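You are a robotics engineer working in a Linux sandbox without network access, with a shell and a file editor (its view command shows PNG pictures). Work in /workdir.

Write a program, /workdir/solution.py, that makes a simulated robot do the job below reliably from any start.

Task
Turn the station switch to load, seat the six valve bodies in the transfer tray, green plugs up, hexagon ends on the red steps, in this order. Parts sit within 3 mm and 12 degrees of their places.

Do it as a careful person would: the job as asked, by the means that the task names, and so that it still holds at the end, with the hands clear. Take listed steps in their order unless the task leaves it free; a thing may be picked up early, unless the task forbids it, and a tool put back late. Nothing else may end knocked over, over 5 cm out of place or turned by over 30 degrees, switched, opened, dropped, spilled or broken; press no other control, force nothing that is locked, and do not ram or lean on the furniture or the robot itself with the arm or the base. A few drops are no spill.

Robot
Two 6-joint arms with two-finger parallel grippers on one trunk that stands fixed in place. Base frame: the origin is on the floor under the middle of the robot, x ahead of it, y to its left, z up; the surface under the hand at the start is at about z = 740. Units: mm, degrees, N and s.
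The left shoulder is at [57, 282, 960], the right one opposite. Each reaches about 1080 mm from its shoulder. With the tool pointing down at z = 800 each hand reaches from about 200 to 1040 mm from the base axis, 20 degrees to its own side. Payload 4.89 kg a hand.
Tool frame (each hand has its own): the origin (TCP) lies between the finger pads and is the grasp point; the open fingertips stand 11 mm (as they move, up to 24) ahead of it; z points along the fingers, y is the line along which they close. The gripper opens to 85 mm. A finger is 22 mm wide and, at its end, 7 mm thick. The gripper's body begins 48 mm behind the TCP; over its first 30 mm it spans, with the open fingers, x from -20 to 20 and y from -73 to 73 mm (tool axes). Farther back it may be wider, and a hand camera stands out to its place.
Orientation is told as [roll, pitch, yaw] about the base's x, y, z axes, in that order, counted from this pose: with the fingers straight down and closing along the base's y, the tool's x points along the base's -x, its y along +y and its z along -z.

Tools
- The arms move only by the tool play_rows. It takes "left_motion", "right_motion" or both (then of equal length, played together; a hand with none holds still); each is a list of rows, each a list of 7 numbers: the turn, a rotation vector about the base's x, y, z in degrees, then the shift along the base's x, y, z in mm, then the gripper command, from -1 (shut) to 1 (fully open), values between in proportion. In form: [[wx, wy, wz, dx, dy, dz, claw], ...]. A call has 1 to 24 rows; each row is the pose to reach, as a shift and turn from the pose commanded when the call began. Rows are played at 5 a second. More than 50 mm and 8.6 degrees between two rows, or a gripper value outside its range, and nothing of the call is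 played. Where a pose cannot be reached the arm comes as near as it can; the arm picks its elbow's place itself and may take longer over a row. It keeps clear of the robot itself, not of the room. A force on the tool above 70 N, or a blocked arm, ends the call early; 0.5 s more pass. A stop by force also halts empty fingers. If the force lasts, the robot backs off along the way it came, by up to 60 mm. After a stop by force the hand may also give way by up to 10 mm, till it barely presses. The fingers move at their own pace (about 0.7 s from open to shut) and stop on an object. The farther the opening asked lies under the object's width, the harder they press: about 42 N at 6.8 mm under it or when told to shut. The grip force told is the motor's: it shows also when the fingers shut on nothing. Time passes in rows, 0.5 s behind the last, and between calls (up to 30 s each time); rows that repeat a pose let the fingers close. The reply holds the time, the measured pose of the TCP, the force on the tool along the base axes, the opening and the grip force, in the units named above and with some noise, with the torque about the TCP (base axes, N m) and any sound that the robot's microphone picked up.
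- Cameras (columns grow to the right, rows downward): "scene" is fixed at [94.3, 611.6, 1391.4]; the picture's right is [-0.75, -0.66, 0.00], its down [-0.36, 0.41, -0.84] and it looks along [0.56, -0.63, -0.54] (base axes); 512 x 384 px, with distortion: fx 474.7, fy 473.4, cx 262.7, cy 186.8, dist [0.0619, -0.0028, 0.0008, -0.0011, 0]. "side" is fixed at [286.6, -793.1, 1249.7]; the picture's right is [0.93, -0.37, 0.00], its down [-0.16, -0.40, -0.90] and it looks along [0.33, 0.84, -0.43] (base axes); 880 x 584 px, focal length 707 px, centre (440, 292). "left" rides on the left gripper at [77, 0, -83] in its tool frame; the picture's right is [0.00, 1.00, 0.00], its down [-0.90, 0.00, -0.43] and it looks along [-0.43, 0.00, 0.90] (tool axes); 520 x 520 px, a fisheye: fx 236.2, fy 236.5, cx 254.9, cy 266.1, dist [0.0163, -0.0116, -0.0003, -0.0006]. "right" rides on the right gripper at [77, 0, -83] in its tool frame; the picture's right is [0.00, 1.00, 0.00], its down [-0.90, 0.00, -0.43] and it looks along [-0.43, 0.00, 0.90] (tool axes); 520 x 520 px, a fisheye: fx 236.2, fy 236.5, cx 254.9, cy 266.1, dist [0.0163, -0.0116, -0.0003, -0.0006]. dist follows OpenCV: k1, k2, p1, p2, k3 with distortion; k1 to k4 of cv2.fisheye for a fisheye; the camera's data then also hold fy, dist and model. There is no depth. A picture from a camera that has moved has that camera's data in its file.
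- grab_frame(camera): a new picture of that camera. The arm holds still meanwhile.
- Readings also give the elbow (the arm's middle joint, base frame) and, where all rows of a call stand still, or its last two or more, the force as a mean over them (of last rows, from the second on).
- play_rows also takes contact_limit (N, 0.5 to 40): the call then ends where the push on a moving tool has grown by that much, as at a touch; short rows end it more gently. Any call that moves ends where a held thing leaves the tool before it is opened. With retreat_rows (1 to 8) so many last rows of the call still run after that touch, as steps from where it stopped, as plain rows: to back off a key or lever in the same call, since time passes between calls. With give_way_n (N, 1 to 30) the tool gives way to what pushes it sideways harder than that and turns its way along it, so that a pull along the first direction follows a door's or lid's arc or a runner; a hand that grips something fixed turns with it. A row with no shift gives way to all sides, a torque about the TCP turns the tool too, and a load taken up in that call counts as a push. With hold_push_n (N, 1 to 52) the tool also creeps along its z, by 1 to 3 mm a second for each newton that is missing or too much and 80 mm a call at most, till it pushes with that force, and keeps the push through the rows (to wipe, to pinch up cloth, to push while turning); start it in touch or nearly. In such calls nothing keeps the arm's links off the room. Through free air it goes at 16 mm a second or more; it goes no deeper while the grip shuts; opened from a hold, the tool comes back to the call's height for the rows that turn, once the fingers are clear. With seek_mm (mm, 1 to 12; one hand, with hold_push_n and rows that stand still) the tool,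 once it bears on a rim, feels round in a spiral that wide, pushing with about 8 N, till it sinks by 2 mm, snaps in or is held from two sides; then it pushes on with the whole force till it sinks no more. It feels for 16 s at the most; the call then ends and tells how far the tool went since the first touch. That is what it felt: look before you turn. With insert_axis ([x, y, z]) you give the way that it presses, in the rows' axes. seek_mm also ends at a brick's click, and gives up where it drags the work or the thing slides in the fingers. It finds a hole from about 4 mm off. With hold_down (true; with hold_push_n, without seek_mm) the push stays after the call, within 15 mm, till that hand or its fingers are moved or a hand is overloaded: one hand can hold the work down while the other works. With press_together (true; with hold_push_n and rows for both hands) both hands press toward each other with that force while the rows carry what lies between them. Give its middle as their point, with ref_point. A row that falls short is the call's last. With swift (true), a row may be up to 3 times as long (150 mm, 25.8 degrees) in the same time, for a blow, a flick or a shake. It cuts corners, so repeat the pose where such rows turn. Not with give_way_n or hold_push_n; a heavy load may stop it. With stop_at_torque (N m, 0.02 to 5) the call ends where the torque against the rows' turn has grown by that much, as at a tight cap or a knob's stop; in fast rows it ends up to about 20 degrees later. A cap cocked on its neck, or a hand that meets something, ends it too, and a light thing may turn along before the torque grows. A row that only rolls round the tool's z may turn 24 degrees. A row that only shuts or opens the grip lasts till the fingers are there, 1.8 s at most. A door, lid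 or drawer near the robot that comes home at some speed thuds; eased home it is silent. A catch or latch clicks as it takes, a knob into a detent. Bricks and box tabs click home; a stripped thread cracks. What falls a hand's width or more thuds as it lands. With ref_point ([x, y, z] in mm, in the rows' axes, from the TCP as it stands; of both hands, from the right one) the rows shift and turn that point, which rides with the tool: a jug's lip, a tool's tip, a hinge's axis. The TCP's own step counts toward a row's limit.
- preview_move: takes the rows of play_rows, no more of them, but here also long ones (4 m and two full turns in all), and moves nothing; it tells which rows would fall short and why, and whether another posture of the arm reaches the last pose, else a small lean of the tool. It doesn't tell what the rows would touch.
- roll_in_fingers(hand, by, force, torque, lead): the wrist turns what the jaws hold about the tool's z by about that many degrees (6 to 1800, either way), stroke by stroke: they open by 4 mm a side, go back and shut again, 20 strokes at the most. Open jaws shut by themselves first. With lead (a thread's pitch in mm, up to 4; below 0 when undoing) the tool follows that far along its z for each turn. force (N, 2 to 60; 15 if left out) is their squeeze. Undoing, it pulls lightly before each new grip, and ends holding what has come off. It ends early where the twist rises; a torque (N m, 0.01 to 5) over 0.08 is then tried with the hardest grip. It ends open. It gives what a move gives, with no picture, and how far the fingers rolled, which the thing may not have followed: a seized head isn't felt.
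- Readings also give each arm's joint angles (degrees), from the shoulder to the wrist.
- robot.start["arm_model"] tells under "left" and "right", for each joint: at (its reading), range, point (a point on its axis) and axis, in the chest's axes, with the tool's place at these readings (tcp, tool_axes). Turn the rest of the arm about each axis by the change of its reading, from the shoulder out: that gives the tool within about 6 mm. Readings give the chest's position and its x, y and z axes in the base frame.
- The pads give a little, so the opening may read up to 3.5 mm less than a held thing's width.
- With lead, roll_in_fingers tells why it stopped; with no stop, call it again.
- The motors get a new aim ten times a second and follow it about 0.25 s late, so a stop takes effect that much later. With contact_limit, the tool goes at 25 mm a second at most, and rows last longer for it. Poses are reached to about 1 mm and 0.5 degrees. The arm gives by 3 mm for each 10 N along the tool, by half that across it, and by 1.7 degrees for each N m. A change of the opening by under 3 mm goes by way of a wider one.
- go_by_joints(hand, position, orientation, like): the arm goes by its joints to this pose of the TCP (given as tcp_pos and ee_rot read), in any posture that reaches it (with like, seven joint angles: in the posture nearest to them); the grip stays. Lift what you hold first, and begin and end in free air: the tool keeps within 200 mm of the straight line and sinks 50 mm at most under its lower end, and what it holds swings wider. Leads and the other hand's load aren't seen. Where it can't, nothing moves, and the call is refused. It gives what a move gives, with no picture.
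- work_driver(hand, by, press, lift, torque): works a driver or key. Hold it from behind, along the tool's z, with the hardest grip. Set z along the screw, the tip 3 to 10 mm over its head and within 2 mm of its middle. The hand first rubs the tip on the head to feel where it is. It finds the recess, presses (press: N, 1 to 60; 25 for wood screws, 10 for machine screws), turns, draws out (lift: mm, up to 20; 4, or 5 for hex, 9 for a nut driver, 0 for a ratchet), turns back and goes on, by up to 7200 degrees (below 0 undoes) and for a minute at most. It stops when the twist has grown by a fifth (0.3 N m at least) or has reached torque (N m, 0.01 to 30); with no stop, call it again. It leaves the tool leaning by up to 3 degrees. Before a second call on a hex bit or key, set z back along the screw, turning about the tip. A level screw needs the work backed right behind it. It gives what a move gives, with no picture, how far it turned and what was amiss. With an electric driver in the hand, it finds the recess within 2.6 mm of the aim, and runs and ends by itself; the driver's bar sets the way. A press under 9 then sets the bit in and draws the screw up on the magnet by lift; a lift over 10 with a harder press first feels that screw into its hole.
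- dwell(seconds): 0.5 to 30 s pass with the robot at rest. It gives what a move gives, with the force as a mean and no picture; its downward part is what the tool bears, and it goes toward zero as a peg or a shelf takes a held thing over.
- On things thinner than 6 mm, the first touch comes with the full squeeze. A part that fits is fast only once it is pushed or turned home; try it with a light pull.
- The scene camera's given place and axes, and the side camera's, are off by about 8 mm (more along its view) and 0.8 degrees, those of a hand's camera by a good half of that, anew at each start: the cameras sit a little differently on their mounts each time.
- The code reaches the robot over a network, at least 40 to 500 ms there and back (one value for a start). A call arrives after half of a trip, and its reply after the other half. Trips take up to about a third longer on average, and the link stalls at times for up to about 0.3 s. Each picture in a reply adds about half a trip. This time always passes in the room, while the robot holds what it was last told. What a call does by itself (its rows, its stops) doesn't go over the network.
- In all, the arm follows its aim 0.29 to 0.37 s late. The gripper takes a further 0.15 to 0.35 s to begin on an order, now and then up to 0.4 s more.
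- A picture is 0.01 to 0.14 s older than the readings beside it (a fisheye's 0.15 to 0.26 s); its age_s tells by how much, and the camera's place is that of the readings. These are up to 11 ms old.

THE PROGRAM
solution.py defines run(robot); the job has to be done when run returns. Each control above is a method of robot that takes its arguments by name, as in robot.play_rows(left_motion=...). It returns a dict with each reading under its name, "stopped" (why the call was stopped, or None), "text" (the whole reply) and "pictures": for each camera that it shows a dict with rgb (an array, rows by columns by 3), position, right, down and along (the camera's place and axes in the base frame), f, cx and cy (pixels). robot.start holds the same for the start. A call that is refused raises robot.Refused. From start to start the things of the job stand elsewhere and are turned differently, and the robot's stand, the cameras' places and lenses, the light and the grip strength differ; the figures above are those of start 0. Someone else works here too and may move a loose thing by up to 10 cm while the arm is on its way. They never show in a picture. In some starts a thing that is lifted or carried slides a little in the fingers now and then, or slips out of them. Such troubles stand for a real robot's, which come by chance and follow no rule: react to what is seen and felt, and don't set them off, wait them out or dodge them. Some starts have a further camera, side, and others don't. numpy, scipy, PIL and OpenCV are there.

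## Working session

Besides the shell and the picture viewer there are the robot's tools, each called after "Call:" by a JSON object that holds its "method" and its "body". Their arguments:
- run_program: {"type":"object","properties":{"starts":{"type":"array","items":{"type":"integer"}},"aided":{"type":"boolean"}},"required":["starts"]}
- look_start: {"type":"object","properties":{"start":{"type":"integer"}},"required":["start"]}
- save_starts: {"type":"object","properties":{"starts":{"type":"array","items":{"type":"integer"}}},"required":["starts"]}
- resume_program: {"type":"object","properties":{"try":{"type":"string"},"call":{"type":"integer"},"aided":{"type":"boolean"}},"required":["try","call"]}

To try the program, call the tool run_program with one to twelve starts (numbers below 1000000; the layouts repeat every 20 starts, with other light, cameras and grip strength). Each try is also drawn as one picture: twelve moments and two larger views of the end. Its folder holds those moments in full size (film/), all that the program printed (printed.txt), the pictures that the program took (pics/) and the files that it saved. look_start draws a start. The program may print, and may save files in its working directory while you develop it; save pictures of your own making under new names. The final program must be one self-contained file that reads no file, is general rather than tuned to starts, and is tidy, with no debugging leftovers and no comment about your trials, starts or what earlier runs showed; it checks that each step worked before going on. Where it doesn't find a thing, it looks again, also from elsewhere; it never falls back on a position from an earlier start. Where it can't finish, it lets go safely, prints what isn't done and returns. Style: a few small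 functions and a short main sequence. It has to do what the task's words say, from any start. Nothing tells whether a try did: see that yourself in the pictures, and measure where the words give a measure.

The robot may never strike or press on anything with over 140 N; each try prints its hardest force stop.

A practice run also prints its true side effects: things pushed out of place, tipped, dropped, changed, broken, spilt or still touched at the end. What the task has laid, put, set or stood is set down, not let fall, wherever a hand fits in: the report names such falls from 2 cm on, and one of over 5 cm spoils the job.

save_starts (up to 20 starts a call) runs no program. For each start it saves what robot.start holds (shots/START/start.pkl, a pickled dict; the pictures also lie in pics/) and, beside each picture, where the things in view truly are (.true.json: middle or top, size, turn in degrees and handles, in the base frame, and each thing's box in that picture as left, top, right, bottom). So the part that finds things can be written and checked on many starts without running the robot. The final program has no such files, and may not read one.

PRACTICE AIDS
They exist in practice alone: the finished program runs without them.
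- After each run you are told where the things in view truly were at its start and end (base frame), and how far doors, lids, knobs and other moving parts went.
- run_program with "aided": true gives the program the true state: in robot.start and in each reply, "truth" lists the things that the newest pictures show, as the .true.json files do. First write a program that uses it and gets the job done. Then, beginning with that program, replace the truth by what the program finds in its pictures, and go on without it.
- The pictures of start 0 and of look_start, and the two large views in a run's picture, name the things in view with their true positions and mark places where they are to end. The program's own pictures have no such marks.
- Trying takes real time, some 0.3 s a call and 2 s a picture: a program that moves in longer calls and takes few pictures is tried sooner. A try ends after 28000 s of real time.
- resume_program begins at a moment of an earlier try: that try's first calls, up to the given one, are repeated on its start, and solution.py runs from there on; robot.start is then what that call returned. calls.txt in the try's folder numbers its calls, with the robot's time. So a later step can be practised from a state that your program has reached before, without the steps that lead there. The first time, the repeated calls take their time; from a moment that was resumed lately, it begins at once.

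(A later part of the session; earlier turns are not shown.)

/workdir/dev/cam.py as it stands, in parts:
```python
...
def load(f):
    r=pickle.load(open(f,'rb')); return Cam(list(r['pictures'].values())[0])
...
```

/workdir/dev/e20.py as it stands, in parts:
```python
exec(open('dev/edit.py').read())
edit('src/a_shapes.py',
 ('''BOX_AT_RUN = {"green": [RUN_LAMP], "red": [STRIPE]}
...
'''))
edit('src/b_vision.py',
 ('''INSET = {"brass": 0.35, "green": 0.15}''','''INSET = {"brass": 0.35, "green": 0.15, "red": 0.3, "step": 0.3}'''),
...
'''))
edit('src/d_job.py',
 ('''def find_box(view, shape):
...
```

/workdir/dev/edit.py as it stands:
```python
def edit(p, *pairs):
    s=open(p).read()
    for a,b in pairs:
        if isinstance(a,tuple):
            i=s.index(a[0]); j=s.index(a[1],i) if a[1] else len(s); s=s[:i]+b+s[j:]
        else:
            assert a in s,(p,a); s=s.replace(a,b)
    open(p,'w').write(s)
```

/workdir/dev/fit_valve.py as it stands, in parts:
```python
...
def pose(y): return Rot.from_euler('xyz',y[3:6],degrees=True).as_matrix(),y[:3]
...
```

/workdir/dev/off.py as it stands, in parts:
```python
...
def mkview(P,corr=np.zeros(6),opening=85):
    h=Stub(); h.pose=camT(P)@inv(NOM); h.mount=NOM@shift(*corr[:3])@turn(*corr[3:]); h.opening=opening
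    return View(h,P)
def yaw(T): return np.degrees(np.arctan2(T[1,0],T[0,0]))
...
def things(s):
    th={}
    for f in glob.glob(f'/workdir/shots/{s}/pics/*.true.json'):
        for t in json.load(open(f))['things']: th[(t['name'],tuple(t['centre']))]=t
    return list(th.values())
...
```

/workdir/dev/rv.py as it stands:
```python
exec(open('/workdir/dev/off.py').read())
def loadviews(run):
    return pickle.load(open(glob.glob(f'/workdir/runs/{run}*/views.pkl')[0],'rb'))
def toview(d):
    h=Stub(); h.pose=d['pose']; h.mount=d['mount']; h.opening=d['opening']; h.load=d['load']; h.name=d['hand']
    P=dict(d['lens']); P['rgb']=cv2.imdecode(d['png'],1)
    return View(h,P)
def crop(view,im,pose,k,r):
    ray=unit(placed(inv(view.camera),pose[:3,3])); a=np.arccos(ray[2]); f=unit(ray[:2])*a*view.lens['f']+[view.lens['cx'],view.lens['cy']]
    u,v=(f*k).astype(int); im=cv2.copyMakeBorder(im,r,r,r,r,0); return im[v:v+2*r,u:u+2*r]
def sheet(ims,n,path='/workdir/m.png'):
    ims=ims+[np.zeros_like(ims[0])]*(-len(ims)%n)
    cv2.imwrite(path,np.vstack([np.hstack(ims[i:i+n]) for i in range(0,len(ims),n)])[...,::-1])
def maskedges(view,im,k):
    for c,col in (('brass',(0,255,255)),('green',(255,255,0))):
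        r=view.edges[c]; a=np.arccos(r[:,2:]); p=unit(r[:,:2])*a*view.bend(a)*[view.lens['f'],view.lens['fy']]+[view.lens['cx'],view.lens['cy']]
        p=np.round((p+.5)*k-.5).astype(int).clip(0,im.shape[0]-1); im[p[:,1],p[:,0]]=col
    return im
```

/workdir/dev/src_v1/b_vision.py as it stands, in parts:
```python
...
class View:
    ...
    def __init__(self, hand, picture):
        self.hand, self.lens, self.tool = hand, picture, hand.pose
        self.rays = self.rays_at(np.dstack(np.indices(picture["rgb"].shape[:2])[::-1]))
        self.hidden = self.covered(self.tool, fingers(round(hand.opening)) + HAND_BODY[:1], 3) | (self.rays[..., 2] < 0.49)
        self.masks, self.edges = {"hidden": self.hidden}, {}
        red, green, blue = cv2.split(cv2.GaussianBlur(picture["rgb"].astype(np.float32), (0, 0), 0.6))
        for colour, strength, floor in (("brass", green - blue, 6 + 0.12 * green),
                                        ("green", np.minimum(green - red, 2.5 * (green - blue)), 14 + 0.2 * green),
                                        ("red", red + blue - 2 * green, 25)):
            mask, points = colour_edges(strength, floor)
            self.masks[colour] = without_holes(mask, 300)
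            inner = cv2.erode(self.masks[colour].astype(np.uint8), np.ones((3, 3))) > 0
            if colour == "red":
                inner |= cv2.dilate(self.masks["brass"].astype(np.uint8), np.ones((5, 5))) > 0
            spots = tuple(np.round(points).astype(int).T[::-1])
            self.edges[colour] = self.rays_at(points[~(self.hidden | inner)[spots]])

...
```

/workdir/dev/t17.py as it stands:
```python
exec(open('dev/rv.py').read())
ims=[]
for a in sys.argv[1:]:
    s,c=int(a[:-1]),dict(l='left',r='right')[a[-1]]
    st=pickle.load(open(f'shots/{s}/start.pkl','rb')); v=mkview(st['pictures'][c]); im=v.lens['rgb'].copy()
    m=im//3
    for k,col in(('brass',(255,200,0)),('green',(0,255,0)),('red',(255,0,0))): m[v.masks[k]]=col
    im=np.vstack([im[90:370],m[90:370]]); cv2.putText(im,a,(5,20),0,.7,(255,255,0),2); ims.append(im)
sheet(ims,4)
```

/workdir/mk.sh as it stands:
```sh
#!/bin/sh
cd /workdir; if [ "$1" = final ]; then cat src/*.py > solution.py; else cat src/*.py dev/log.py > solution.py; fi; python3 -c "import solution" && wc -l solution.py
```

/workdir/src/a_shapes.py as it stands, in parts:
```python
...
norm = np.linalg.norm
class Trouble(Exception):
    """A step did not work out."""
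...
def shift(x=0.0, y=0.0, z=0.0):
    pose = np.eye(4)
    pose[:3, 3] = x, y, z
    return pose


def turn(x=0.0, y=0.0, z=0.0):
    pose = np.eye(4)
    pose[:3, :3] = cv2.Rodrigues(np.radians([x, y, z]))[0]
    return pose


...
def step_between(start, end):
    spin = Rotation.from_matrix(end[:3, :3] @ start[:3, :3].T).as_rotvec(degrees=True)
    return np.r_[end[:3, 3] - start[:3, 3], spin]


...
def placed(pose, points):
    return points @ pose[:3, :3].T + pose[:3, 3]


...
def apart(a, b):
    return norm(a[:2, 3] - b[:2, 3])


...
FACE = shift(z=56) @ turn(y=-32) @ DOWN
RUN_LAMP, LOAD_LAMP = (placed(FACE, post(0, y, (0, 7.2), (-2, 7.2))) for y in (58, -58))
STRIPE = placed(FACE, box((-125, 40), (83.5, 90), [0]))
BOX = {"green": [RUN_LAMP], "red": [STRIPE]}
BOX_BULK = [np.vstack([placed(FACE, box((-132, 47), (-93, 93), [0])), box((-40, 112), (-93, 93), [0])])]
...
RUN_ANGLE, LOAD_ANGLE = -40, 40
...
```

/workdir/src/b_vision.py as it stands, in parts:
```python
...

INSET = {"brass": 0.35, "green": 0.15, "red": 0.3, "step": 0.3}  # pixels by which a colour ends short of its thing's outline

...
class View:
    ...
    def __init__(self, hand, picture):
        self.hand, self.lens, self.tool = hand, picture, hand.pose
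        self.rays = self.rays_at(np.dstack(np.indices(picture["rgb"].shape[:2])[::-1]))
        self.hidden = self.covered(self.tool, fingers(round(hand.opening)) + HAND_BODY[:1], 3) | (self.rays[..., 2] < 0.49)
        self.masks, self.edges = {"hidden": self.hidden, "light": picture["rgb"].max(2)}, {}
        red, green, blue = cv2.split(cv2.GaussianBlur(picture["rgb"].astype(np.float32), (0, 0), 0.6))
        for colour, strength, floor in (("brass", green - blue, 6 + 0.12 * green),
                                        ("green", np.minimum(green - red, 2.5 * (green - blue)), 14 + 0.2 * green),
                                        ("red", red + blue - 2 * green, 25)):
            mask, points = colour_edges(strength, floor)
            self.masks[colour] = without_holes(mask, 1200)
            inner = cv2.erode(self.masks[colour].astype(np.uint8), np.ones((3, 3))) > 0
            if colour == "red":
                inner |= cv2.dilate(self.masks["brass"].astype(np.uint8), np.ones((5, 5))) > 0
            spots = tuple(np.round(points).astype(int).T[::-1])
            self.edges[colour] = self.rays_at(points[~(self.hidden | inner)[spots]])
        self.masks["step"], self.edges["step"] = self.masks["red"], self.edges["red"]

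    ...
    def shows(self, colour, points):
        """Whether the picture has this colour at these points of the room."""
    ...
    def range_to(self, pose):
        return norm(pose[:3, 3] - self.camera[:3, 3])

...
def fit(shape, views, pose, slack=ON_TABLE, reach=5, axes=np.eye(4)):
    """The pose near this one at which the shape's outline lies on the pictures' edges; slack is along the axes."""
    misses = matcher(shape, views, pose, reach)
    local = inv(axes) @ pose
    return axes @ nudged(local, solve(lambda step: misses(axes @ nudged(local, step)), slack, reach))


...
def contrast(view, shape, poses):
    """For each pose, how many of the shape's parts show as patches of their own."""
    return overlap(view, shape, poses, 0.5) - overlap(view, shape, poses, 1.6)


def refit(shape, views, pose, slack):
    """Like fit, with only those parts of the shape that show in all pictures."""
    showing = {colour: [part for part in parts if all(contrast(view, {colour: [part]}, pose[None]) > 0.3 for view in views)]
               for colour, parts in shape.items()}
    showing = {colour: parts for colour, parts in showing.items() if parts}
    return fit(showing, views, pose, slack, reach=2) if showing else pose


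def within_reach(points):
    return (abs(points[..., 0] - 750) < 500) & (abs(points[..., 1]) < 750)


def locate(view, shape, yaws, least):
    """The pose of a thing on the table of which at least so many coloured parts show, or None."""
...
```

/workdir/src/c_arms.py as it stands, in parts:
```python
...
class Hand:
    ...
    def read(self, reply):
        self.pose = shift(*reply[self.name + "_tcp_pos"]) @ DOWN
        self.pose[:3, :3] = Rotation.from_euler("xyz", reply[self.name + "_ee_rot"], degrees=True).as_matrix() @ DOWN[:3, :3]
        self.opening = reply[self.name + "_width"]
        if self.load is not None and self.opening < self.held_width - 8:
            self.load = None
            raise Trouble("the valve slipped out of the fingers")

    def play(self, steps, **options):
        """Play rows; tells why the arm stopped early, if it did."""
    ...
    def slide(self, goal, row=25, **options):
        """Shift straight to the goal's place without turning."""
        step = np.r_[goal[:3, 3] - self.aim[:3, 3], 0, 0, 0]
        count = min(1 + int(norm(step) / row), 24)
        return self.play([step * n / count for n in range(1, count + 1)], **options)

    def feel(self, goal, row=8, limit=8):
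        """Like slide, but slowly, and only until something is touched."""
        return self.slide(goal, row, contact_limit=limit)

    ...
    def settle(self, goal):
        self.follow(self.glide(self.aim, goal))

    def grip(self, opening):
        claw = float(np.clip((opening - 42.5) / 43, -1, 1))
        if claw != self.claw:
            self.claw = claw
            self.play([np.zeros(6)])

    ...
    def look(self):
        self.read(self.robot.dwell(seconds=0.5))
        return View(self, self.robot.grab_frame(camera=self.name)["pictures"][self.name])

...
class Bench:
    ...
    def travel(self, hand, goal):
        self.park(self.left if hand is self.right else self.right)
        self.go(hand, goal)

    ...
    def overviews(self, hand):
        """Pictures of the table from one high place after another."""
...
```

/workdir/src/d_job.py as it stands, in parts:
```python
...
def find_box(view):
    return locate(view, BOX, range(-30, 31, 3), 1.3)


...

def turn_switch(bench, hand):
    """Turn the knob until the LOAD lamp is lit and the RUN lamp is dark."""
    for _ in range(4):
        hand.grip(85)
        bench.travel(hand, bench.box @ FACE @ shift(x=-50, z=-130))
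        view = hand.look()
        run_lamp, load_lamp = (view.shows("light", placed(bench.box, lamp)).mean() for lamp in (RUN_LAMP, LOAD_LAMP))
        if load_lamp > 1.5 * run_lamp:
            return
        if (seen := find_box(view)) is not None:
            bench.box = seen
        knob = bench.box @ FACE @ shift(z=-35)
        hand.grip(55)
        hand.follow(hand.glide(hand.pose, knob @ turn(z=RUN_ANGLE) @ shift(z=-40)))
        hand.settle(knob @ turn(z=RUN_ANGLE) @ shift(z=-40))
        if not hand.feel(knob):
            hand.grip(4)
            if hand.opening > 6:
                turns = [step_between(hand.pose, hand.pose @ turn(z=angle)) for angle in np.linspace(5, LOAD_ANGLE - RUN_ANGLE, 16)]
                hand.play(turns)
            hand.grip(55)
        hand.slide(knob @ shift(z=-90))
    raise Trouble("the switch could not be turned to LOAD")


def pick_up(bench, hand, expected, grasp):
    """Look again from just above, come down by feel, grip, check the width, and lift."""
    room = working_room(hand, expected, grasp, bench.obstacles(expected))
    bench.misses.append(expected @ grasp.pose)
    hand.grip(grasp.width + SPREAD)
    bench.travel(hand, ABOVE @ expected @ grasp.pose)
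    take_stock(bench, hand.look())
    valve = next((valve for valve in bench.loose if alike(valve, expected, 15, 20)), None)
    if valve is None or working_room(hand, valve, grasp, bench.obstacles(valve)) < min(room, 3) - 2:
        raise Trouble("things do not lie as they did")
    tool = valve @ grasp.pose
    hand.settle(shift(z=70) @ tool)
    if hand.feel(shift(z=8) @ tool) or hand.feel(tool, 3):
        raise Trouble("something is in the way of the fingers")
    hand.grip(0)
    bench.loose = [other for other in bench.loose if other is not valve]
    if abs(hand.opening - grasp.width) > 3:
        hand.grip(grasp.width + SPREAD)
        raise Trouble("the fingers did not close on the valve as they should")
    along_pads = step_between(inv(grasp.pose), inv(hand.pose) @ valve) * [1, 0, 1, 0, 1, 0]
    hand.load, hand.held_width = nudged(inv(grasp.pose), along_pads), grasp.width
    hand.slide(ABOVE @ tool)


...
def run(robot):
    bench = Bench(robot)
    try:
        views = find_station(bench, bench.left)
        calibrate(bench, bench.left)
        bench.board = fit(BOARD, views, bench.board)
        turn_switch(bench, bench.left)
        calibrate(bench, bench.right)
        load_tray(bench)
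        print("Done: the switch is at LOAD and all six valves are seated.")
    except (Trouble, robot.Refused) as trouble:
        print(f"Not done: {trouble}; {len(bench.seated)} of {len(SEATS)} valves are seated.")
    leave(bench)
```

```bash
cd /workdir && cat > dev/e21.py <<'E'
exec(open('dev/edit.py').read())
edit('src/b_vision.py',
 ('''        for colour, strength, floor in (("brass", green - blue, 6 + 0.12 * green),
                                        ("green", np.minimum(green - red, 2.5 * (green - blue)), 14 + 0.2 * green),
''','''        cast = np.clip(np.median((green / (blue + 1))[~self.hidden]) / 0.97, 0.93, 1.12)
        yellow = green - cast * blue
        for colour, strength, floor in (("brass", yellow, 6 + 0.12 * green),
                                        ("green", np.minimum(green - red, 2.5 * yellow), 14 + 0.2 * green),
'''))
E
python3 dev/e21.py; python3 dev/t17.py 69r 42l 77r 18r 86r 33r 29r 89r; python3 dev/t14.py | tail -12; cat > dev/t19.py <<'E'
exec(open('dev/rv.py').read())
for r in sorted(glob.glob('runs/01[1-9]_*/views.pkl')):
    D=pickle.load(open(r,'rb')); out=[]
    for n,d in enumerate(D[:12]):
        if d['hand']=='left' and n>=5 and d['box'] is not None and apart(d['pose'],d['box'])<150 and d['pose'][2,2]>-.9:
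            v=toview(d); out.append([round(v.shows("light", placed(d['box'], lamp)).mean()) for lamp in (RUN_LAMP, LOAD_LAMP)])
    print(r[5:16],out)
E
python3 dev/t19.py
```

```text
012_start6 right [-2.06  2.27  7.13  0.3  -0.05  0.58] [(0.19, 0.15, 914), (0.14, 0.09, 856), (0.13, 0.09, 868), (0.15, 0.12, 920)] [-0.17 -0.01]
013_start10 right [ 3.02 -1.74 -1.05 -0.03  0.05 -0.24] [(0.19, 0.13, 790), (0.19, 0.12, 802), (0.2, 0.17, 778), (0.12, 0.05, 878)] [0.09 0.2 ]
014_start11 left [-0.86 -4.53 -3.37  0.08  0.15 -0.04] [(0.18, -0.15, 792), (0.25, -0.24, 796), (0.19, -0.17, 800), (0.16, -0.14, 868)] [-0.42 -0.19]
014_start2 left [-1.08 -1.04  6.75  0.56  0.01  0.25] [(0.13, 0.08, 546), (0.21, 0.17, 916), (0.18, 0.11, 795), (0.24, 0.21, 852)] [ 0.01 -0.38]
014_start2 right [-0.75 -2.3   6.43  0.23  0.43  0.11] [(0.26, 0.18, 790), (0.28, 0.21, 702), (0.29, 0.22, 704), (0.28, 0.24, 754)] [-0.17 -0.04]
014_start6 left [-0.52  0.93 -9.29 -0.14 -0.27 -0.38] [(0.16, -0.05, 622), (0.18, -0.12, 730), (0.14, 0.05, 702), (0.14, 0.06, 812)] [-0.22 -0.01]
014_start6 right [-2.48  2.82  7.2   0.41  0.05  0.54] [(0.2, 0.14, 912), (0.17, 0.09, 852), (0.13, 0.08, 874), (0.13, 0.09, 920)] [-0.06 -0.04]
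014_start7 left [-0.37  1.35  2.36  0.14 -0.58 -0.3 ] [(0.17, 0.07, 828), (0.17, 0.07, 844), (0.19, 0.14, 834), (0.18, 0.15, 910)] [-0.1   0.12]
014_start7 right [ 1.86 -0.73  4.7   0.42 -0.24  0.37] [(0.17, 0.12, 880), (0.14, 0.07, 852), (0.16, 0.08, 862), (0.14, 0.1, 918)] [-0.22  0.2 ]
014_start8 left [ 2.66  0.08 -5.76 -0.09  0.31 -0.24] [(0.23, 0.09, 720), (0.15, 0.04, 768), (0.17, 0.08, 728), (0.13, 0.11, 860)] [ 0.43 -0.39]
014_start9 left [-2.79 -3.61  6.88  0.08  0.52  0.43] [(0.17, -0.05, 747), (0.18, -0.1, 812), (0.14, -0.02, 776), (0.15, 0.06, 888)] [-0.1  -0.27]
014_start9 right [ 3.11 -0.52 -2.11  0.07  0.25 -0.05] [(0.16, 0.02, 874), (0.16, -0.12, 814), (0.17, -0.08, 830), (0.13, -0.02, 866)] [-0.07 -0.52]
011_start1/ [[161, 75], [74, 177]]
011_start13 [[129, 69], [67, 175]]
011_start2/ [[191, 72], [90, 179]]
011_start3/ [[153, 75], [71, 170]]
012_start2/ [[184, 73], [91, 182]]
012_start4/ [[156, 89], [75, 179]]
012_start5/ [[177, 74], [71, 185]]
012_start6/ [[160, 73], [74, 183]]
013_start10 []
014_start11 []
014_start2/ [[185, 72], [92, 180]]
014_start6/ [[157, 73], [74, 170]]
014_start7/ [[158, 74], [74, 215]]
014_start8/ [[136, 89], [82, 182], [86, 190], [82, 186]]
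014_start9/ [[188, 71], [76, 176]]
```

View /workdir/m.png

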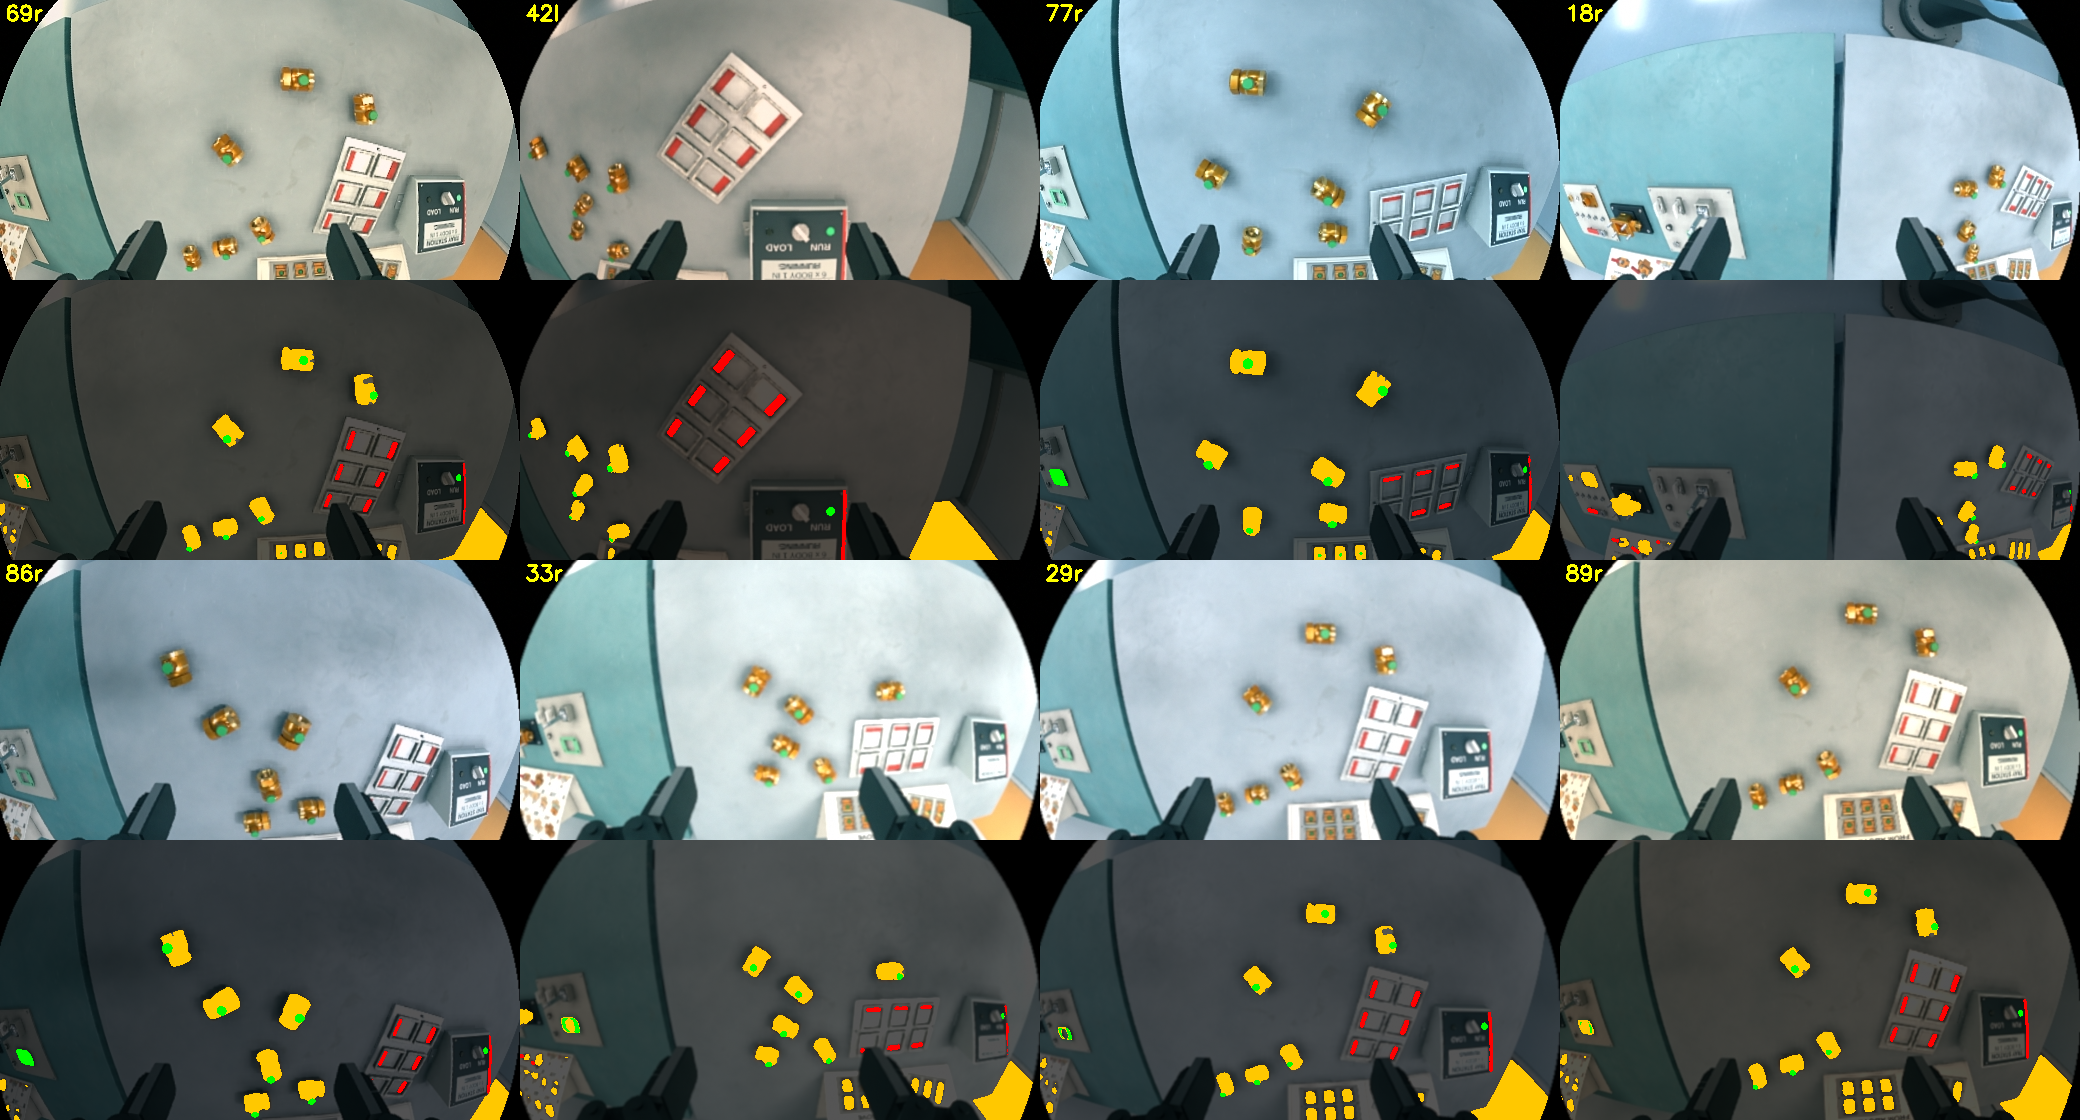

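```bash
cd /workdir && cat > dev/e22.py <<'E'
exec(open('dev/edit.py').read())
edit('src/b_vision.py',
 ('''        self.masks, self.edges = {"hidden": self.hidden, "light": picture["rgb"].max(2)}, {}
''','''        self.masks, self.edges = {"hidden": self.hidden}, {}
'''),
 ('''                                        ("red", red + blue - 2 * green, 25)):
''','''                                        ("red", red + blue - 2 * green, 25),
                                        ("bright", green, 0.7 * np.percentile(green[~self.hidden], 70))):
'''),
 ('"step": 0.3}','"step": 0.3, "bright": 0}'))
edit('src/a_shapes.py',('BOX = {"green": [RUN_LAMP]','BOX = {"bright": [RUN_LAMP]'))
E
python3 dev/e22.py; cat > dev/t20.py <<'E'
exec(open('dev/off.py').read())
from multiprocessing import Pool
def one(a):
    s,c=a
    st=pickle.load(open(f'shots/{s}/start.pkl','rb')); th=things(s); v=mkview(st['pictures'][c]); sw=[t for t in th if 'switch' in t['name']][0]
    B0=shift(*sw['pivot'][:2],740); vis=v.shows('hidden',placed(B0,np.vstack([RUN_LAMP,STRIPE]))).mean()
    out=[s,c=='left',vis,v.range_to(B0)]
    for col in('green','bright'):
        S={col:[RUN_LAMP],'red':[STRIPE]}; B=locate(v,S,range(-30,31,3),0)
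        out+=[contrast(v,S,B[None])[0],norm(B[:2,3]-sw['pivot'][:2]),yaw(B)]
    return out
if __name__=='__main__':
    with Pool(2) as p: R=np.array(p.map(one,[(s,c) for s in range(100) for c in('left','right')]))
    for k in (4,7): print('found',(R[:,k]>=1.3).sum(),'wrong',R[(R[:,k]>=1.3)&(R[:,k+1]>25)][:,[0,1,k,k+1]].tolist())
    Q=R[(R[:,2]==0)&(R[:,3]<600)]; print(len(Q)); print(np.percentile(Q[:,4:],[0,3,10,50,90,100],0)); print(Q[(Q[:,4]<1.4)|(Q[:,7]<1.4)])
E
time python3 dev/t20.py
```

```text
multiprocessing.pool.RemoteTraceback: 
"""
Traceback (most recent call last):
  File "/workdir/dev/t20.py", line 10, in one
    out+=[contrast(v,S,B[None])[0],norm(B[:2,3]-sw['pivot'][:2]),yaw(B)]
                       ~^^^^^^
TypeError: 'NoneType' object is not subscriptable
"""

The above exception was the direct cause of the following exception:

Traceback (most recent call last):
  File "/workdir/dev/t20.py", line 13, in <module>
    with Pool(2) as p: R=np.array(p.map(one,[(s,c) for s in range(100) for c in('left','right')]))
                                  ~~~~~^^^^^^^^^^^^^^^^^^^^^^^^^^^^^^^^^^^^^^^^^^^^^^^^^^^^^^^^^^
TypeError: 'NoneType' object is not subscriptable

real	0m27.804s
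user	0m47.191s
sys	0m5.440s
```

```bash
cd /workdir && sed -i 's/out+=\[contrast/out+=[0,99,0] if B is None else [contrast/' dev/t20.py; time python3 dev/t20.py
```

```text
found 163 wrong [[33.0, 0.0, 1.5, 427.8416201298526], [41.0, 0.0, 1.5, 564.7531769449118], [49.0, 1.0, 1.4166666666666667, 370.2534350236166], [56.0, 0.0, 1.5, 543.1170060840917], [61.0, 0.0, 1.5, 567.9079719146484], [73.0, 0.0, 1.5, 422.9149242709233], [87.0, 0.0, 1.75, 30.421950573351697], [88.0, 0.0, 1.4166666666666667, 479.9987839966226], [91.0, 0.0, 1.5, 452.48871146792965]]
found 148 wrong [[51.0, 0.0, 1.3333333333333333, 52.61178189017334], [87.0, 0.0, 1.6666666666666667, 31.445538534894023]]
57
[[  1.     1.05 -38.26   1.5    1.65  -0.9 ]
 [  1.34   2.2  -11.79   1.78   2.08  -0.75]
 [  1.75   2.74  -0.57   1.97   2.42  -0.51]
 [  2.     6.01  -0.05   2.     5.89  -0.07]
 [  2.    10.47   0.59   2.     9.83   0.5 ]
 [  2.   753.77   0.81   2.    12.94   0.79]]
[[ 46.     1.     0.   568.28   1.   753.77 -38.26   2.     4.2   -0.21]
 [ 56.     1.     0.   589.61   1.   542.61 -35.     2.    10.46  -0.07]]
real	0m39.277s
user	1m8.431s
sys	0m7.867s
```

```bash
cd /workdir && cat > dev/e23.py <<'E'
exec(open('dev/edit.py').read())
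edit('src/b_vision.py',
 ('("bright", green, 0.7','("bright", np.maximum(red, green), 0.7'))
edit('src/d_job.py',
 ('range(-30, 31, 3), 1.3)','range(-30, 31, 3), 1.45)'),
 (('def turn_switch','def pick_up'),
'''def box_view(bench, hand):
    hand.grip(85)
    bench.travel(hand, bench.box @ FACE @ shift(x=-50, z=-130))
    return hand.look()


def measure_box(bench, hand):
    """Measure the switch box from close by; it is searched for if it is not where it seemed to be."""
    sightings = (box for box in map(find_box, bench.overviews(hand)) if box is not None)
    while (box := find_box(box_view(bench, hand))) is None:
        bench.box = next(sightings, None)
        if bench.box is None:
            raise Trouble("the switch box was not found")
    bench.box = box


def turn_switch(bench, hand):
    """Turn the knob until the LOAD lamp is lit and the RUN lamp is dark."""
    knob = bench.box @ FACE @ shift(z=-35) @ turn(z=RUN_ANGLE)
    for _ in range(3):
        hand.grip(55)
        hand.settle(knob @ shift(z=-40))
        hand.settle(knob @ shift(z=-40))
        if not hand.feel(knob):
            hand.grip(4)
            if hand.opening > 6:
                angles = np.linspace(5, LOAD_ANGLE - RUN_ANGLE, 16)
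                hand.play([step_between(hand.pose, hand.pose @ turn(z=angle)) for angle in angles])
            hand.grip(55)
        hand.slide(knob @ shift(z=-90))
        view = box_view(bench, hand)
        if stands_out(view, "bright", LOAD_LAMP, bench.box) and not stands_out(view, "bright", RUN_LAMP, bench.box):
            return
    raise Trouble("the switch could not be turned to LOAD")


'''),
 ('''        turn_switch(bench, bench.left)
''','''        measure_box(bench, bench.left)
        turn_switch(bench, bench.left)
'''))
edit('src/b_vision.py',
 (('def refit','def within_reach'),
'''def stands_out(view, colour, part, pose):
    return contrast(view, {colour: [part]}, pose[None])[0] > 0.3


def refit(shape, views, pose, slack):
    """Like fit, with only those parts of the shape that show in all pictures."""
    showing = {colour: [part for part in parts if all(stands_out(view, colour, part, pose) for view in views)]
               for colour, parts in shape.items()}
    showing = {colour: parts for colour, parts in showing.items() if parts}
    return fit(showing, views, pose, slack, reach=2) if showing else pose


'''))
E
python3 dev/e23.py; cat > dev/t19.py <<'E'
exec(open('dev/rv.py').read())
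for r in sorted(glob.glob('runs/01[1-9]_*/views.pkl')):
    D=pickle.load(open(r,'rb')); out=[]
    v=toview(D[0]); B=locate(v,BOX,range(-30,31,3),0); out.append(('over',round(contrast(v,BOX,B[None])[0],2),B[:2,3].round(1)))
    for n,d in enumerate(D[:8]):
        if d['hand']=='left' and n>=5 and d['box'] is not None and apart(d['pose'],d['box'])<150 and d['pose'][2,2]>-.9:
            v=toview(d); B=locate(v,BOX,range(-30,31,3),0); sw=[t for t in d['truth'] if 'switch' in t['name']][0]
            b=D[n+1]['box'] if n+1<len(D) else d['box']
            out.append(([round(float(contrast(v,{'bright':[lamp]},b[None])[0]),2) for lamp in (RUN_LAMP, LOAD_LAMP)],round(float(contrast(v,BOX,B[None])[0]),2),(B[:2,3]-sw['pivot'][:2]).round(1),(b[:2,3]-sw['pivot'][:2]).round(1),round(float(yaw(B)),1)))
    print(r[5:16],*out[:3])
E
python3 dev/t19.py
```

```text
011_start1/ ('over', np.float64(2.0), array([636.5, 236.8])) ([1.0, 0.0], 2.0, array([-0.8, -0.6]), array([-0.8, -0.6]), 0.1) ([0.0, 1.0], 1.33, array([ 70.3, -19.3]), array([-0.8, -0.6]), 29.3)
011_start13 ('over', np.float64(1.92), array([736. , 380.8])) ([1.0, 0.0], 2.0, array([-1.5, -0.6]), array([-1.3, -0.5]), 0.0) ([0.0, 1.0], 0.92, array([ 69.3, -20.4]), array([-1.3, -0.5]), 29.1)
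011_start2/ ('over', np.float64(1.92), array([798.1, 388.2])) ([1.0, 0.0], 2.0, array([-0.6, -1. ]), array([-0.8, -1. ]), 0.0) ([0.0, 1.0], 1.0, array([ -28.9, -108.6]), array([-0.8, -1. ]), -29.9)
011_start3/ ('over', np.float64(1.5), array([789.6, 272.9])) ([1.0, 0.0], 2.0, array([-0.6, -0.6]), array([-0.2, -0.5]), 0.0) ([0.0, 1.0], 1.0, array([ -28.2, -109.6]), array([-0.2, -0.5]), -29.1)
012_start2/ ('over', np.float64(2.0), array([798. , 389.5])) ([1.0, 0.0], 2.0, array([-1. , -0.8]), array([-0.9, -0.7]), -0.2) ([0.0, 1.0], 1.0, array([ -23.3, -111.3]), array([-0.9, -0.7]), -23.8)
012_start4/ ('over', np.float64(2.0), array([744.7, 227.6])) ([1.0, 0.0], 2.0, array([-0.5, -0.9]), array([-0.5, -0.9]), -0.1) ([0.0, 1.0], 1.0, array([ -36.6, -104. ]), array([-0.5, -0.9]), -38.9)
012_start5/ ('over', np.float64(1.92), array([742.2, 381.3])) ([1.0, 0.0], 2.0, array([-1., -1.]), array([-1.1, -1. ]), -0.1) ([0.0, 1.0], 1.0, array([ -26.9, -110.6]), array([-1.1, -1. ]), -26.5)
012_start6/ ('over', np.float64(2.0), array([742.6, 282.2])) ([1.0, 0.0], 2.0, array([-1. , -0.6]), array([-0.7, -0.6]), -0.1) ([0.0, 1.0], 1.25, array([ 70.7, -20.6]), array([-0.7, -0.6]), 29.6)
013_start10 ('over', np.float64(2.0), array([789.9, 230.9]))
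014_start11 ('over', np.float64(2.0), array([649.3, 333.3]))
014_start2/ ('over', np.float64(2.0), array([798.7, 389.2])) ([1.0, 0.0], 2.0, array([-0.7, -0.8]), array([-1. , -0.8]), -0.2) ([0.0, 1.0], 1.33, array([ 71. , -20.6]), array([-1. , -0.8]), 29.3)
014_start6/ ('over', np.float64(2.0), array([741.8, 282.2])) ([1.0, 0.0], 2.0, array([-0.9, -0.6]), array([-0.6, -0.5]), -0.1) ([0.0, 1.0], 1.0, array([ -26.6, -110.3]), array([-0.6, -0.5]), -27.1)
014_start7/ ('over', np.float64(2.0), array([691.5, 290. ])) ([1.0, 0.0], 2.0, array([-0.1, -0.3]), array([-0.4, -0.4]), -0.1) ([0.0, 1.0], 1.5, array([47.8,  2.8]), array([-0.4, -0.4]), 4.7)
014_start8/ ('over', np.float64(2.0), array([742.8, 275.5])) ([1.0, 0.0], 2.0, array([-0.9, -0.7]), array([-1.7, -0.9]), -0.3) ([0.0, 1.0], 1.17, array([ 68. , -17.4]), array([-1.7, -0.9]), 25.0)
014_start9/ ('over', np.float64(2.0), array([694.7, 285.5])) ([1.0, 0.0], 2.0, array([-1.1, -0.7]), array([-1. , -0.7]), -0.1) ([0.0, 1.0], 1.0, array([ -30.6, -108.6]), array([-1. , -0.7]), -31.4)
```

```bash
cd /workdir && python3 - <<'E'
exec(open('dev/edit.py').read())
edit('src/d_job.py',('''        hand.settle(knob @ shift(z=-40))
        hand.settle(knob @ shift(z=-40))
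''','''        hand.settle(knob @ shift(z=-40))
'''))
E
grep -n -B7 -A6 "no clear way" runs/014_start6/log.txt | cut -c1-260; cat dev/t4.py
```

```text
exec(open('dev/off.py').read())
class FakeRobot: pass
def mkbench(s):
    st=pickle.load(open(f'shots/{s}/start.pkl','rb')); th=things(s)
    r=FakeRobot(); r.start=st; b=Bench(r)
    lf=[t for t in th if 'leaflet' in t['name']]
    v=mkview(st['pictures']['right']); b.board=locate(v,BOARD,range(-30,31,3),0)
    tt=[t for t in th if 'tray' in t['name']][0]; sw=[t for t in th if 'switch' in t['name']][0]
    b.tray=shift(*tt['centre'][:2],740)@turn(z=tt['yaw']); b.box=shift(*sw['pivot'][:2],740)
    b.loose=[shift(*t['centre'][:2],761)@turn(z=t['yaw']) for t in th if 'valve' in t['name']]
    return b
def simulate(b,look=False):
    o=''; t0=time.time()
    for h in b.hands: h.pose=h.rest; h.load=None; h.follow=lambda path,h=h:setattr(h,'pose',path[-1] if path else h.pose); h.look=lambda:None; h.grip=lambda w,h=h:setattr(h,'opening',w)
    try:
        if look:
            h=b.left if b.loose[0][1,3]>200 else b.right
            for bearing,aside in ((0,80),(70,0),(0,-80)): b.look_at(h,b.loose[0],bearing,aside)
        for k in range(14):
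            if not b.loose: break
            m=plan(b)
            if m is None: raise Trouble('no plan')
            h=m.hand
            room=working_room(h,m.valve,m.grasp,b.obstacles(m.valve))
            tilt=np.degrees(np.arccos(np.clip(-(m.valve@m.grasp.pose)[2,2],-1,1)))
            o+=f" |{h.name[0]}{m.grasp.width}/{tilt:.0f} r{room:.0f} {'S' if b.over_tray(m.target) else 'T'}"
            h.opening=m.grasp.width+SPREAD; b.travel(h,ABOVE@m.valve@m.grasp.pose)
            b.loose=[v for v in b.loose if v is not m.valve]; b.seated=[v for v in b.seated if v is not m.valve]; h.load=inv(m.grasp.pose); h.opening=m.grasp.width
            b.travel(h,ABOVE@m.target@m.grasp.pose); h.load=None
            b.enter(m.target)
        else: o+=' TROUBLE endless'
    except Trouble as e: o+=f' TROUBLE {e}'
    return o+f' {time.time()-t0:.0f}s'
if __name__=='__main__' and len(sys.argv)<2:
  for s in range(20): print(s,simulate(mkbench(s)).replace(' |r42/0 r14 S',' .'))
```

```bash
cd /workdir && time python3 dev/t11.py 320
```

```text
free 80 bad 1 moves 1.78 max s 2
   179 (983,382,761 y46 t60 board[-14. 404.] box[189.  97.] tray[-301. -276.])  TROUBLE no plan 1s
touch 80 bad 3 moves 2.04 max s 3
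   100 (982,232,761 y-176 t0 board[153. 237.] box[ 338. -103.] tray[274. 304.])  |l54/50 r8 T TROUBLE there is no clear way for the hand 1s
   271 (874,-222,761 y146 t112 board[  44. -250.] box[ 230. -557.] tray[ 181. -339.])  TROUBLE no plan 1s
   277 (942,-251,761 y155 t112 board[ 108. -252.] box[ 298. -586.] tray[369. 159.])  TROUBLE no plan 1s
pair 80 bad 0 moves 3.96 max s 6
tray 80 bad 0 moves 1.59 max s 3
real	4m27.266s
user	8m35.020s
sys	0m2.628s
```

```bash
cd /workdir && cat runs/014_start6/printed.txt | head -20; cut -c1-230 runs/014_start6/log.txt | grep -vE "take_stock|check_tray" | sed -n 1,90p
```

```text
Looking again: dropped on purpose
Trying again: there is no clear way for the hand
Trying again: there is no clear way for the hand
Looking again: dropped on purpose
Looking again: dropped on purpose
Done: the switch is at LOAD and all six valves are seated.
[8s c5 p1] find_station tray (771.9,70.5,740.0 y168.3 t0.0) true [775.0, 66.0] -12.0 box (741.9,282.2,740.0 y-0.4 t0.0) board (928.3,-33.9,740.0 y3.7 t0.0) cpu 1.0
[28s c17 p5] calibrate left mount [ 79.5   0.  -91.7] tray (774.8,65.9,740.0 y168.5 t0.0) true [775.0, 66.0] -12.0 cpu 4.9
[50s c26 p6]     play_rows   ['heard: click, click'] [725.0, 285.7, 825.1] F [-0.2, 2.4, -0.2] w 8.8 14.0
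[57s c32 p7] turn_switch box (743.4,284.5,740.0 y-0.0 t0.0) cpu 0.7
[85s c47 p11] calibrate right mount [ 71.   -1.8 -78. ] tray (774.9,66.0,740.0 y168.4 t0.0) true [775.0, 66.0] -12.0 cpu 5.2
[101s c56 p14] plan right valve (833.0,-145.5,761.0 y-83.6 t0.0) grasp w42 x9 cost-1 tilt0 -> (782.4,101.8,771.0 y-101.6 t0.0) cpu 0.7
[118s c65 p15] pick_up width 42.0 cpu 0.8
[121s c67 p15] DROP at [806.  -31.5 871.2]
[151s c86 p21] any_valve_near at [ 845.7 -116.4] score 0.82 (851.8,-120.2,760.9 y117.0 t110.5) err[-0.3  0.1 -0.1] dy-1.0 tt112 each [0.85, 0.8, 0.81] cpu 6.1
[151s c86 p21] plan left valve (851.8,-120.2,760.9 y117.0 t110.5) grasp w54 x0 cost11 tilt48 -> (520.0,-80.0,760.6 y0.0 t0.0) cpu 0.5
[180s c96 p22] pick_up width 53.5 cpu 0.7
[191s c101 p22] DROP at [ 509.4 -100.1  852.2]
[225s c118 p27] any_valve_near at [ 712.8 -179.7] score 0.76 (706.9,-174.0,760.3 y-25.8 t59.2) err[-0.2  0.4 -0.3] dy-0.8 tt60 each [0.86, 0.8, 0.64] cpu 8.2
[225s c118 p27] plan right valve (706.9,-174.0,760.3 y-25.8 t59.2) grasp w54 x-0 cost7 tilt24 -> (520.0,-80.0,760.6 y0.0 t0.0) cpu 0.4
[248s c127 p28] pick_up width 53.6 cpu 0.9
[249s c128 p28] DROP at [ 704.8 -178.2  856.4]
[277s c147 p34] any_valve_near at [ 707.5 -182.5] score 0.81 (700.1,-175.7,761.3 y-46.7 t46.2) err[ 0.6  0.1 -0.9] dy0.3 tt47 each [0.83, 0.77, 0.83] cpu 6.1
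[277s c147 p34] plan right valve (700.1,-175.7,761.3 y-46.7 t46.2) grasp w54 x-0 cost6 tilt11 -> (520.0,-80.0,760.6 y0.0 t0.0) cpu 0.5
[297s c156 p35] pick_up width 53.5 cpu 0.6
[302s c159 p36] check_grip fit [ 0.1 -0.  -0.5  0.  -0.7  0. ] 0.88 w53.5 change [0. 0. 0. 0. 0. 0.] like 0.87 err[-0.2 -0.4 -0.1] dy0.1 tt1 cpu 0.1
[308s c163 p37] check_grip fit [ 0.3 -0.  -0.7  0.  -0.7  0. ] 0.88 w53.5 change [0. 0. 0. 0. 0. 0.] like 0.87 err[-0.2 -0.6 -1.2] dy0.1 tt1 cpu 0.2
[313s c165 p37]     press (520.0,-80.0,760.6 y0.1 t0.2) w 53.5
[316s c167 p37] set_down tray (775.1,65.8,740.0 y168.4 t0.0) true [775.0, 66.0] -12.0 cpu 1.1
[326s c174 p39] plan right valve (539.1,-394.0,761.0 y-166.4 t0.0) grasp w42 x9 cost-1 tilt0 -> (782.3,101.7,771.0 y-101.6 t0.0) cpu 1.3
[349s c184 p40] pick_up width 42.0 cpu 0.8
[353s c187 p41] check_grip fit [ 0.6  0.  -0.1  0.  -1.3 -0. ] 0.83 w42.0 change [0. 0. 0. 0. 0. 0.] like 0.73 err[-0.4 -0.3  0.1] dy0.2 tt0 cpu 0.2
[360s c191 p42] check_grip fit [ 1.2  0.  -0.6  0.  -1.4 -0. ] 0.80 w42.0 change [0. 0. 0. 0. 0. 0.] like 0.66 err[-0.  -0.4 -0.3] dy0.3 tt1 cpu 0.2
[365s c193 p42]     press [-0.6  0.1  0.1  0.2  0.2 -0.2] w 42.0
[368s c195 p42] set_down tray (774.6,66.0,740.0 y168.5 t0.0) true [775.0, 66.0] -12.0 cpu 1.8
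[379s c202 p44] plan right valve (869.2,-261.0,761.0 y-77.2 t0.0) grasp w42 x9 cost-1 tilt0 -> (708.1,116.9,771.0 y-101.6 t0.0) cpu 1.3
[399s c211 p45] pick_up width 42.0 cpu 0.7
[403s c214 p46] check_grip fit [ 0.   0.  -0.1 -0.  -0.8 -0. ] 0.82 w42.0 change [0. 0. 0. 0. 0. 0.] like 0.82 err[0.  0.2 0.1] dy-0.4 tt0 cpu 0.2
[410s c218 p47] check_grip fit [ 0.6  0.  -0.5 -0.  -0.9 -0. ] 0.79 w42.0 change [0. 0. 0. 0. 0. 0.] like 0.76 err[-0.3  0.2  0.4] dy-0.4 tt0 cpu 0.2
[415s c220 p47]     press [-0.   0.2 -0.1  0.  -0.   0.2] w 42.0
[418s c222 p47] set_down tray (774.6,66.0,740.0 y168.4 t0.0) true [775.0, 66.0] -12.0 cpu 1.7
[428s c229 p49] plan left valve (651.6,-199.2,761.0 y155.2 t0.0) grasp w42 x9 cost0 tilt0 -> (856.6,86.4,771.0 y-101.6 t0.0) cpu 1.0
[457s c240 p50] pick_up width 42.1 cpu 0.7
[462s c243 p51] check_grip fit [-0.6 -0.   1.1 -0.  -0.1 -0. ] 0.78 w42.1 change [0. 0. 0. 0. 0. 0.] like 0.73 err[ 0.5  0.5 -0.1] dy0.3 tt0 cpu 0.1
[468s c247 p52] check_grip fit [ 0.6  0.  -0.4 -0.  -0.3 -0. ] 0.76 w42.1 change [0. 0. 0. 0. 0. 0.] like 0.73 err[ 0.5  0.3 -0.4] dy0.3 tt0 cpu 0.1
[473s c249 p52]     press [-0.5 -0.   0.1  0.  -0.  -0.1] w 42.1
[477s c251 p52] set_down tray (774.9,66.0,740.0 y168.4 t0.0) true [775.0, 66.0] -12.0 cpu 1.3
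[486s c258 p54] plan right valve (765.4,-238.5,761.0 y14.7 t0.0) grasp w42 x9 cost-1 tilt0 -> (693.5,45.1,771.0 y78.6 t0.0) cpu 0.9
[509s c268 p55] pick_up width 41.9 cpu 0.6
[514s c271 p56] check_grip fit [ 0.2  0.   0.3  0.  -0.7  0. ] 0.73 w41.9 change [0. 0. 0. 0. 0. 0.] like 0.67 err[-0.1 -0.1 -0.1] dy-0.3 tt0 cpu 0.2
[522s c275 p57] check_grip fit [ 0.9  0.  -0.3 -0.  -0.7  0. ] 0.65 w41.9 change [0. 0. 0. 0. 0. 0.] like 0.58 err[ 0.  -0.3  0.2] dy-0.3 tt0 cpu 1.9
[528s c277 p57]     press [ 0.1 -0.7 -0.1 -0.1 -0.   0.2] w 41.9
[532s c279 p57] set_down tray (774.8,66.1,740.0 y168.5 t0.0) true [775.0, 66.0] -12.0 cpu 3.5
[540s c286 p59] plan right valve (638.0,-323.6,761.0 y120.3 t0.0) grasp w42 x9 cost-1 tilt0 -> (768.1,30.0,771.0 y78.5 t0.0) cpu 0.7
[560s c295 p60] pick_up width 42.1 cpu 0.6
[564s c298 p61] check_grip fit [ 0.2  0.  -0.1 -0.  -1.1  0. ] 0.80 w42.1 change [0. 0. 0. 0. 0. 0.] like 0.77 err[-0.2 -0.2 -0.6] dy-0.3 tt1 cpu 0.2
[571s c302 p62] check_grip fit [ 0.9  0.  -0.7  0.  -1.  -0. ] 0.69 w42.1 change [0. 0. 0. 0. 0. 0.] like 0.62 err[ 0.3  0.5 -0.1] dy0.2 tt1 cpu 0.2
[576s c304 p62]     press [-0.2  0.4 -0.1  0.   0.1 -0.3] w 42.1
[579s c306 p62] set_down tray (775.2,66.2,740.0 y168.5 t0.0) true [775.0, 66.0] -12.0 cpu 2.0
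[588s c313 p64] plan left valve (520.0,-80.0,760.6 y0.0 t0.0) grasp w42 x9 cost0 tilt0 -> (842.0,15.0,771.0 y78.5 t0.0) cpu 0.4
[613s c323 p65] pick_up width 41.9 cpu 0.6
[618s c326 p66] check_grip fit [-0.2 -0.   0.4 -0.  -0.3 -0. ] 0.80 w41.9 change [0. 0. 0. 0. 0. 0.] like 0.78 err[ 0.3 -0.2 -0.1] dy-0.4 tt0 cpu 0.2
[625s c330 p67] check_grip fit [ 0.7  0.  -0.4 -0.   0.2 -0. ] 0.69 w41.9 change [0. 0. 0. 0. 0. 0.] like 0.65 err[ 0.3 -0.5 -0.3] dy-0.4 tt0 cpu 0.2
[630s c332 p67]     press [ 0.6 -0.3 -0.5  0.2  0.   0.1] w 41.9
[633s c334 p67] set_down tray (775.0,65.8,740.0 y168.5 t0.0) true [775.0, 66.0] -12.0 cpu 2.0
[651s c342 p69] end cpu 106
```

```bash
cd /workdir && ./mk.sh
```

```text
1179 solution.py
```

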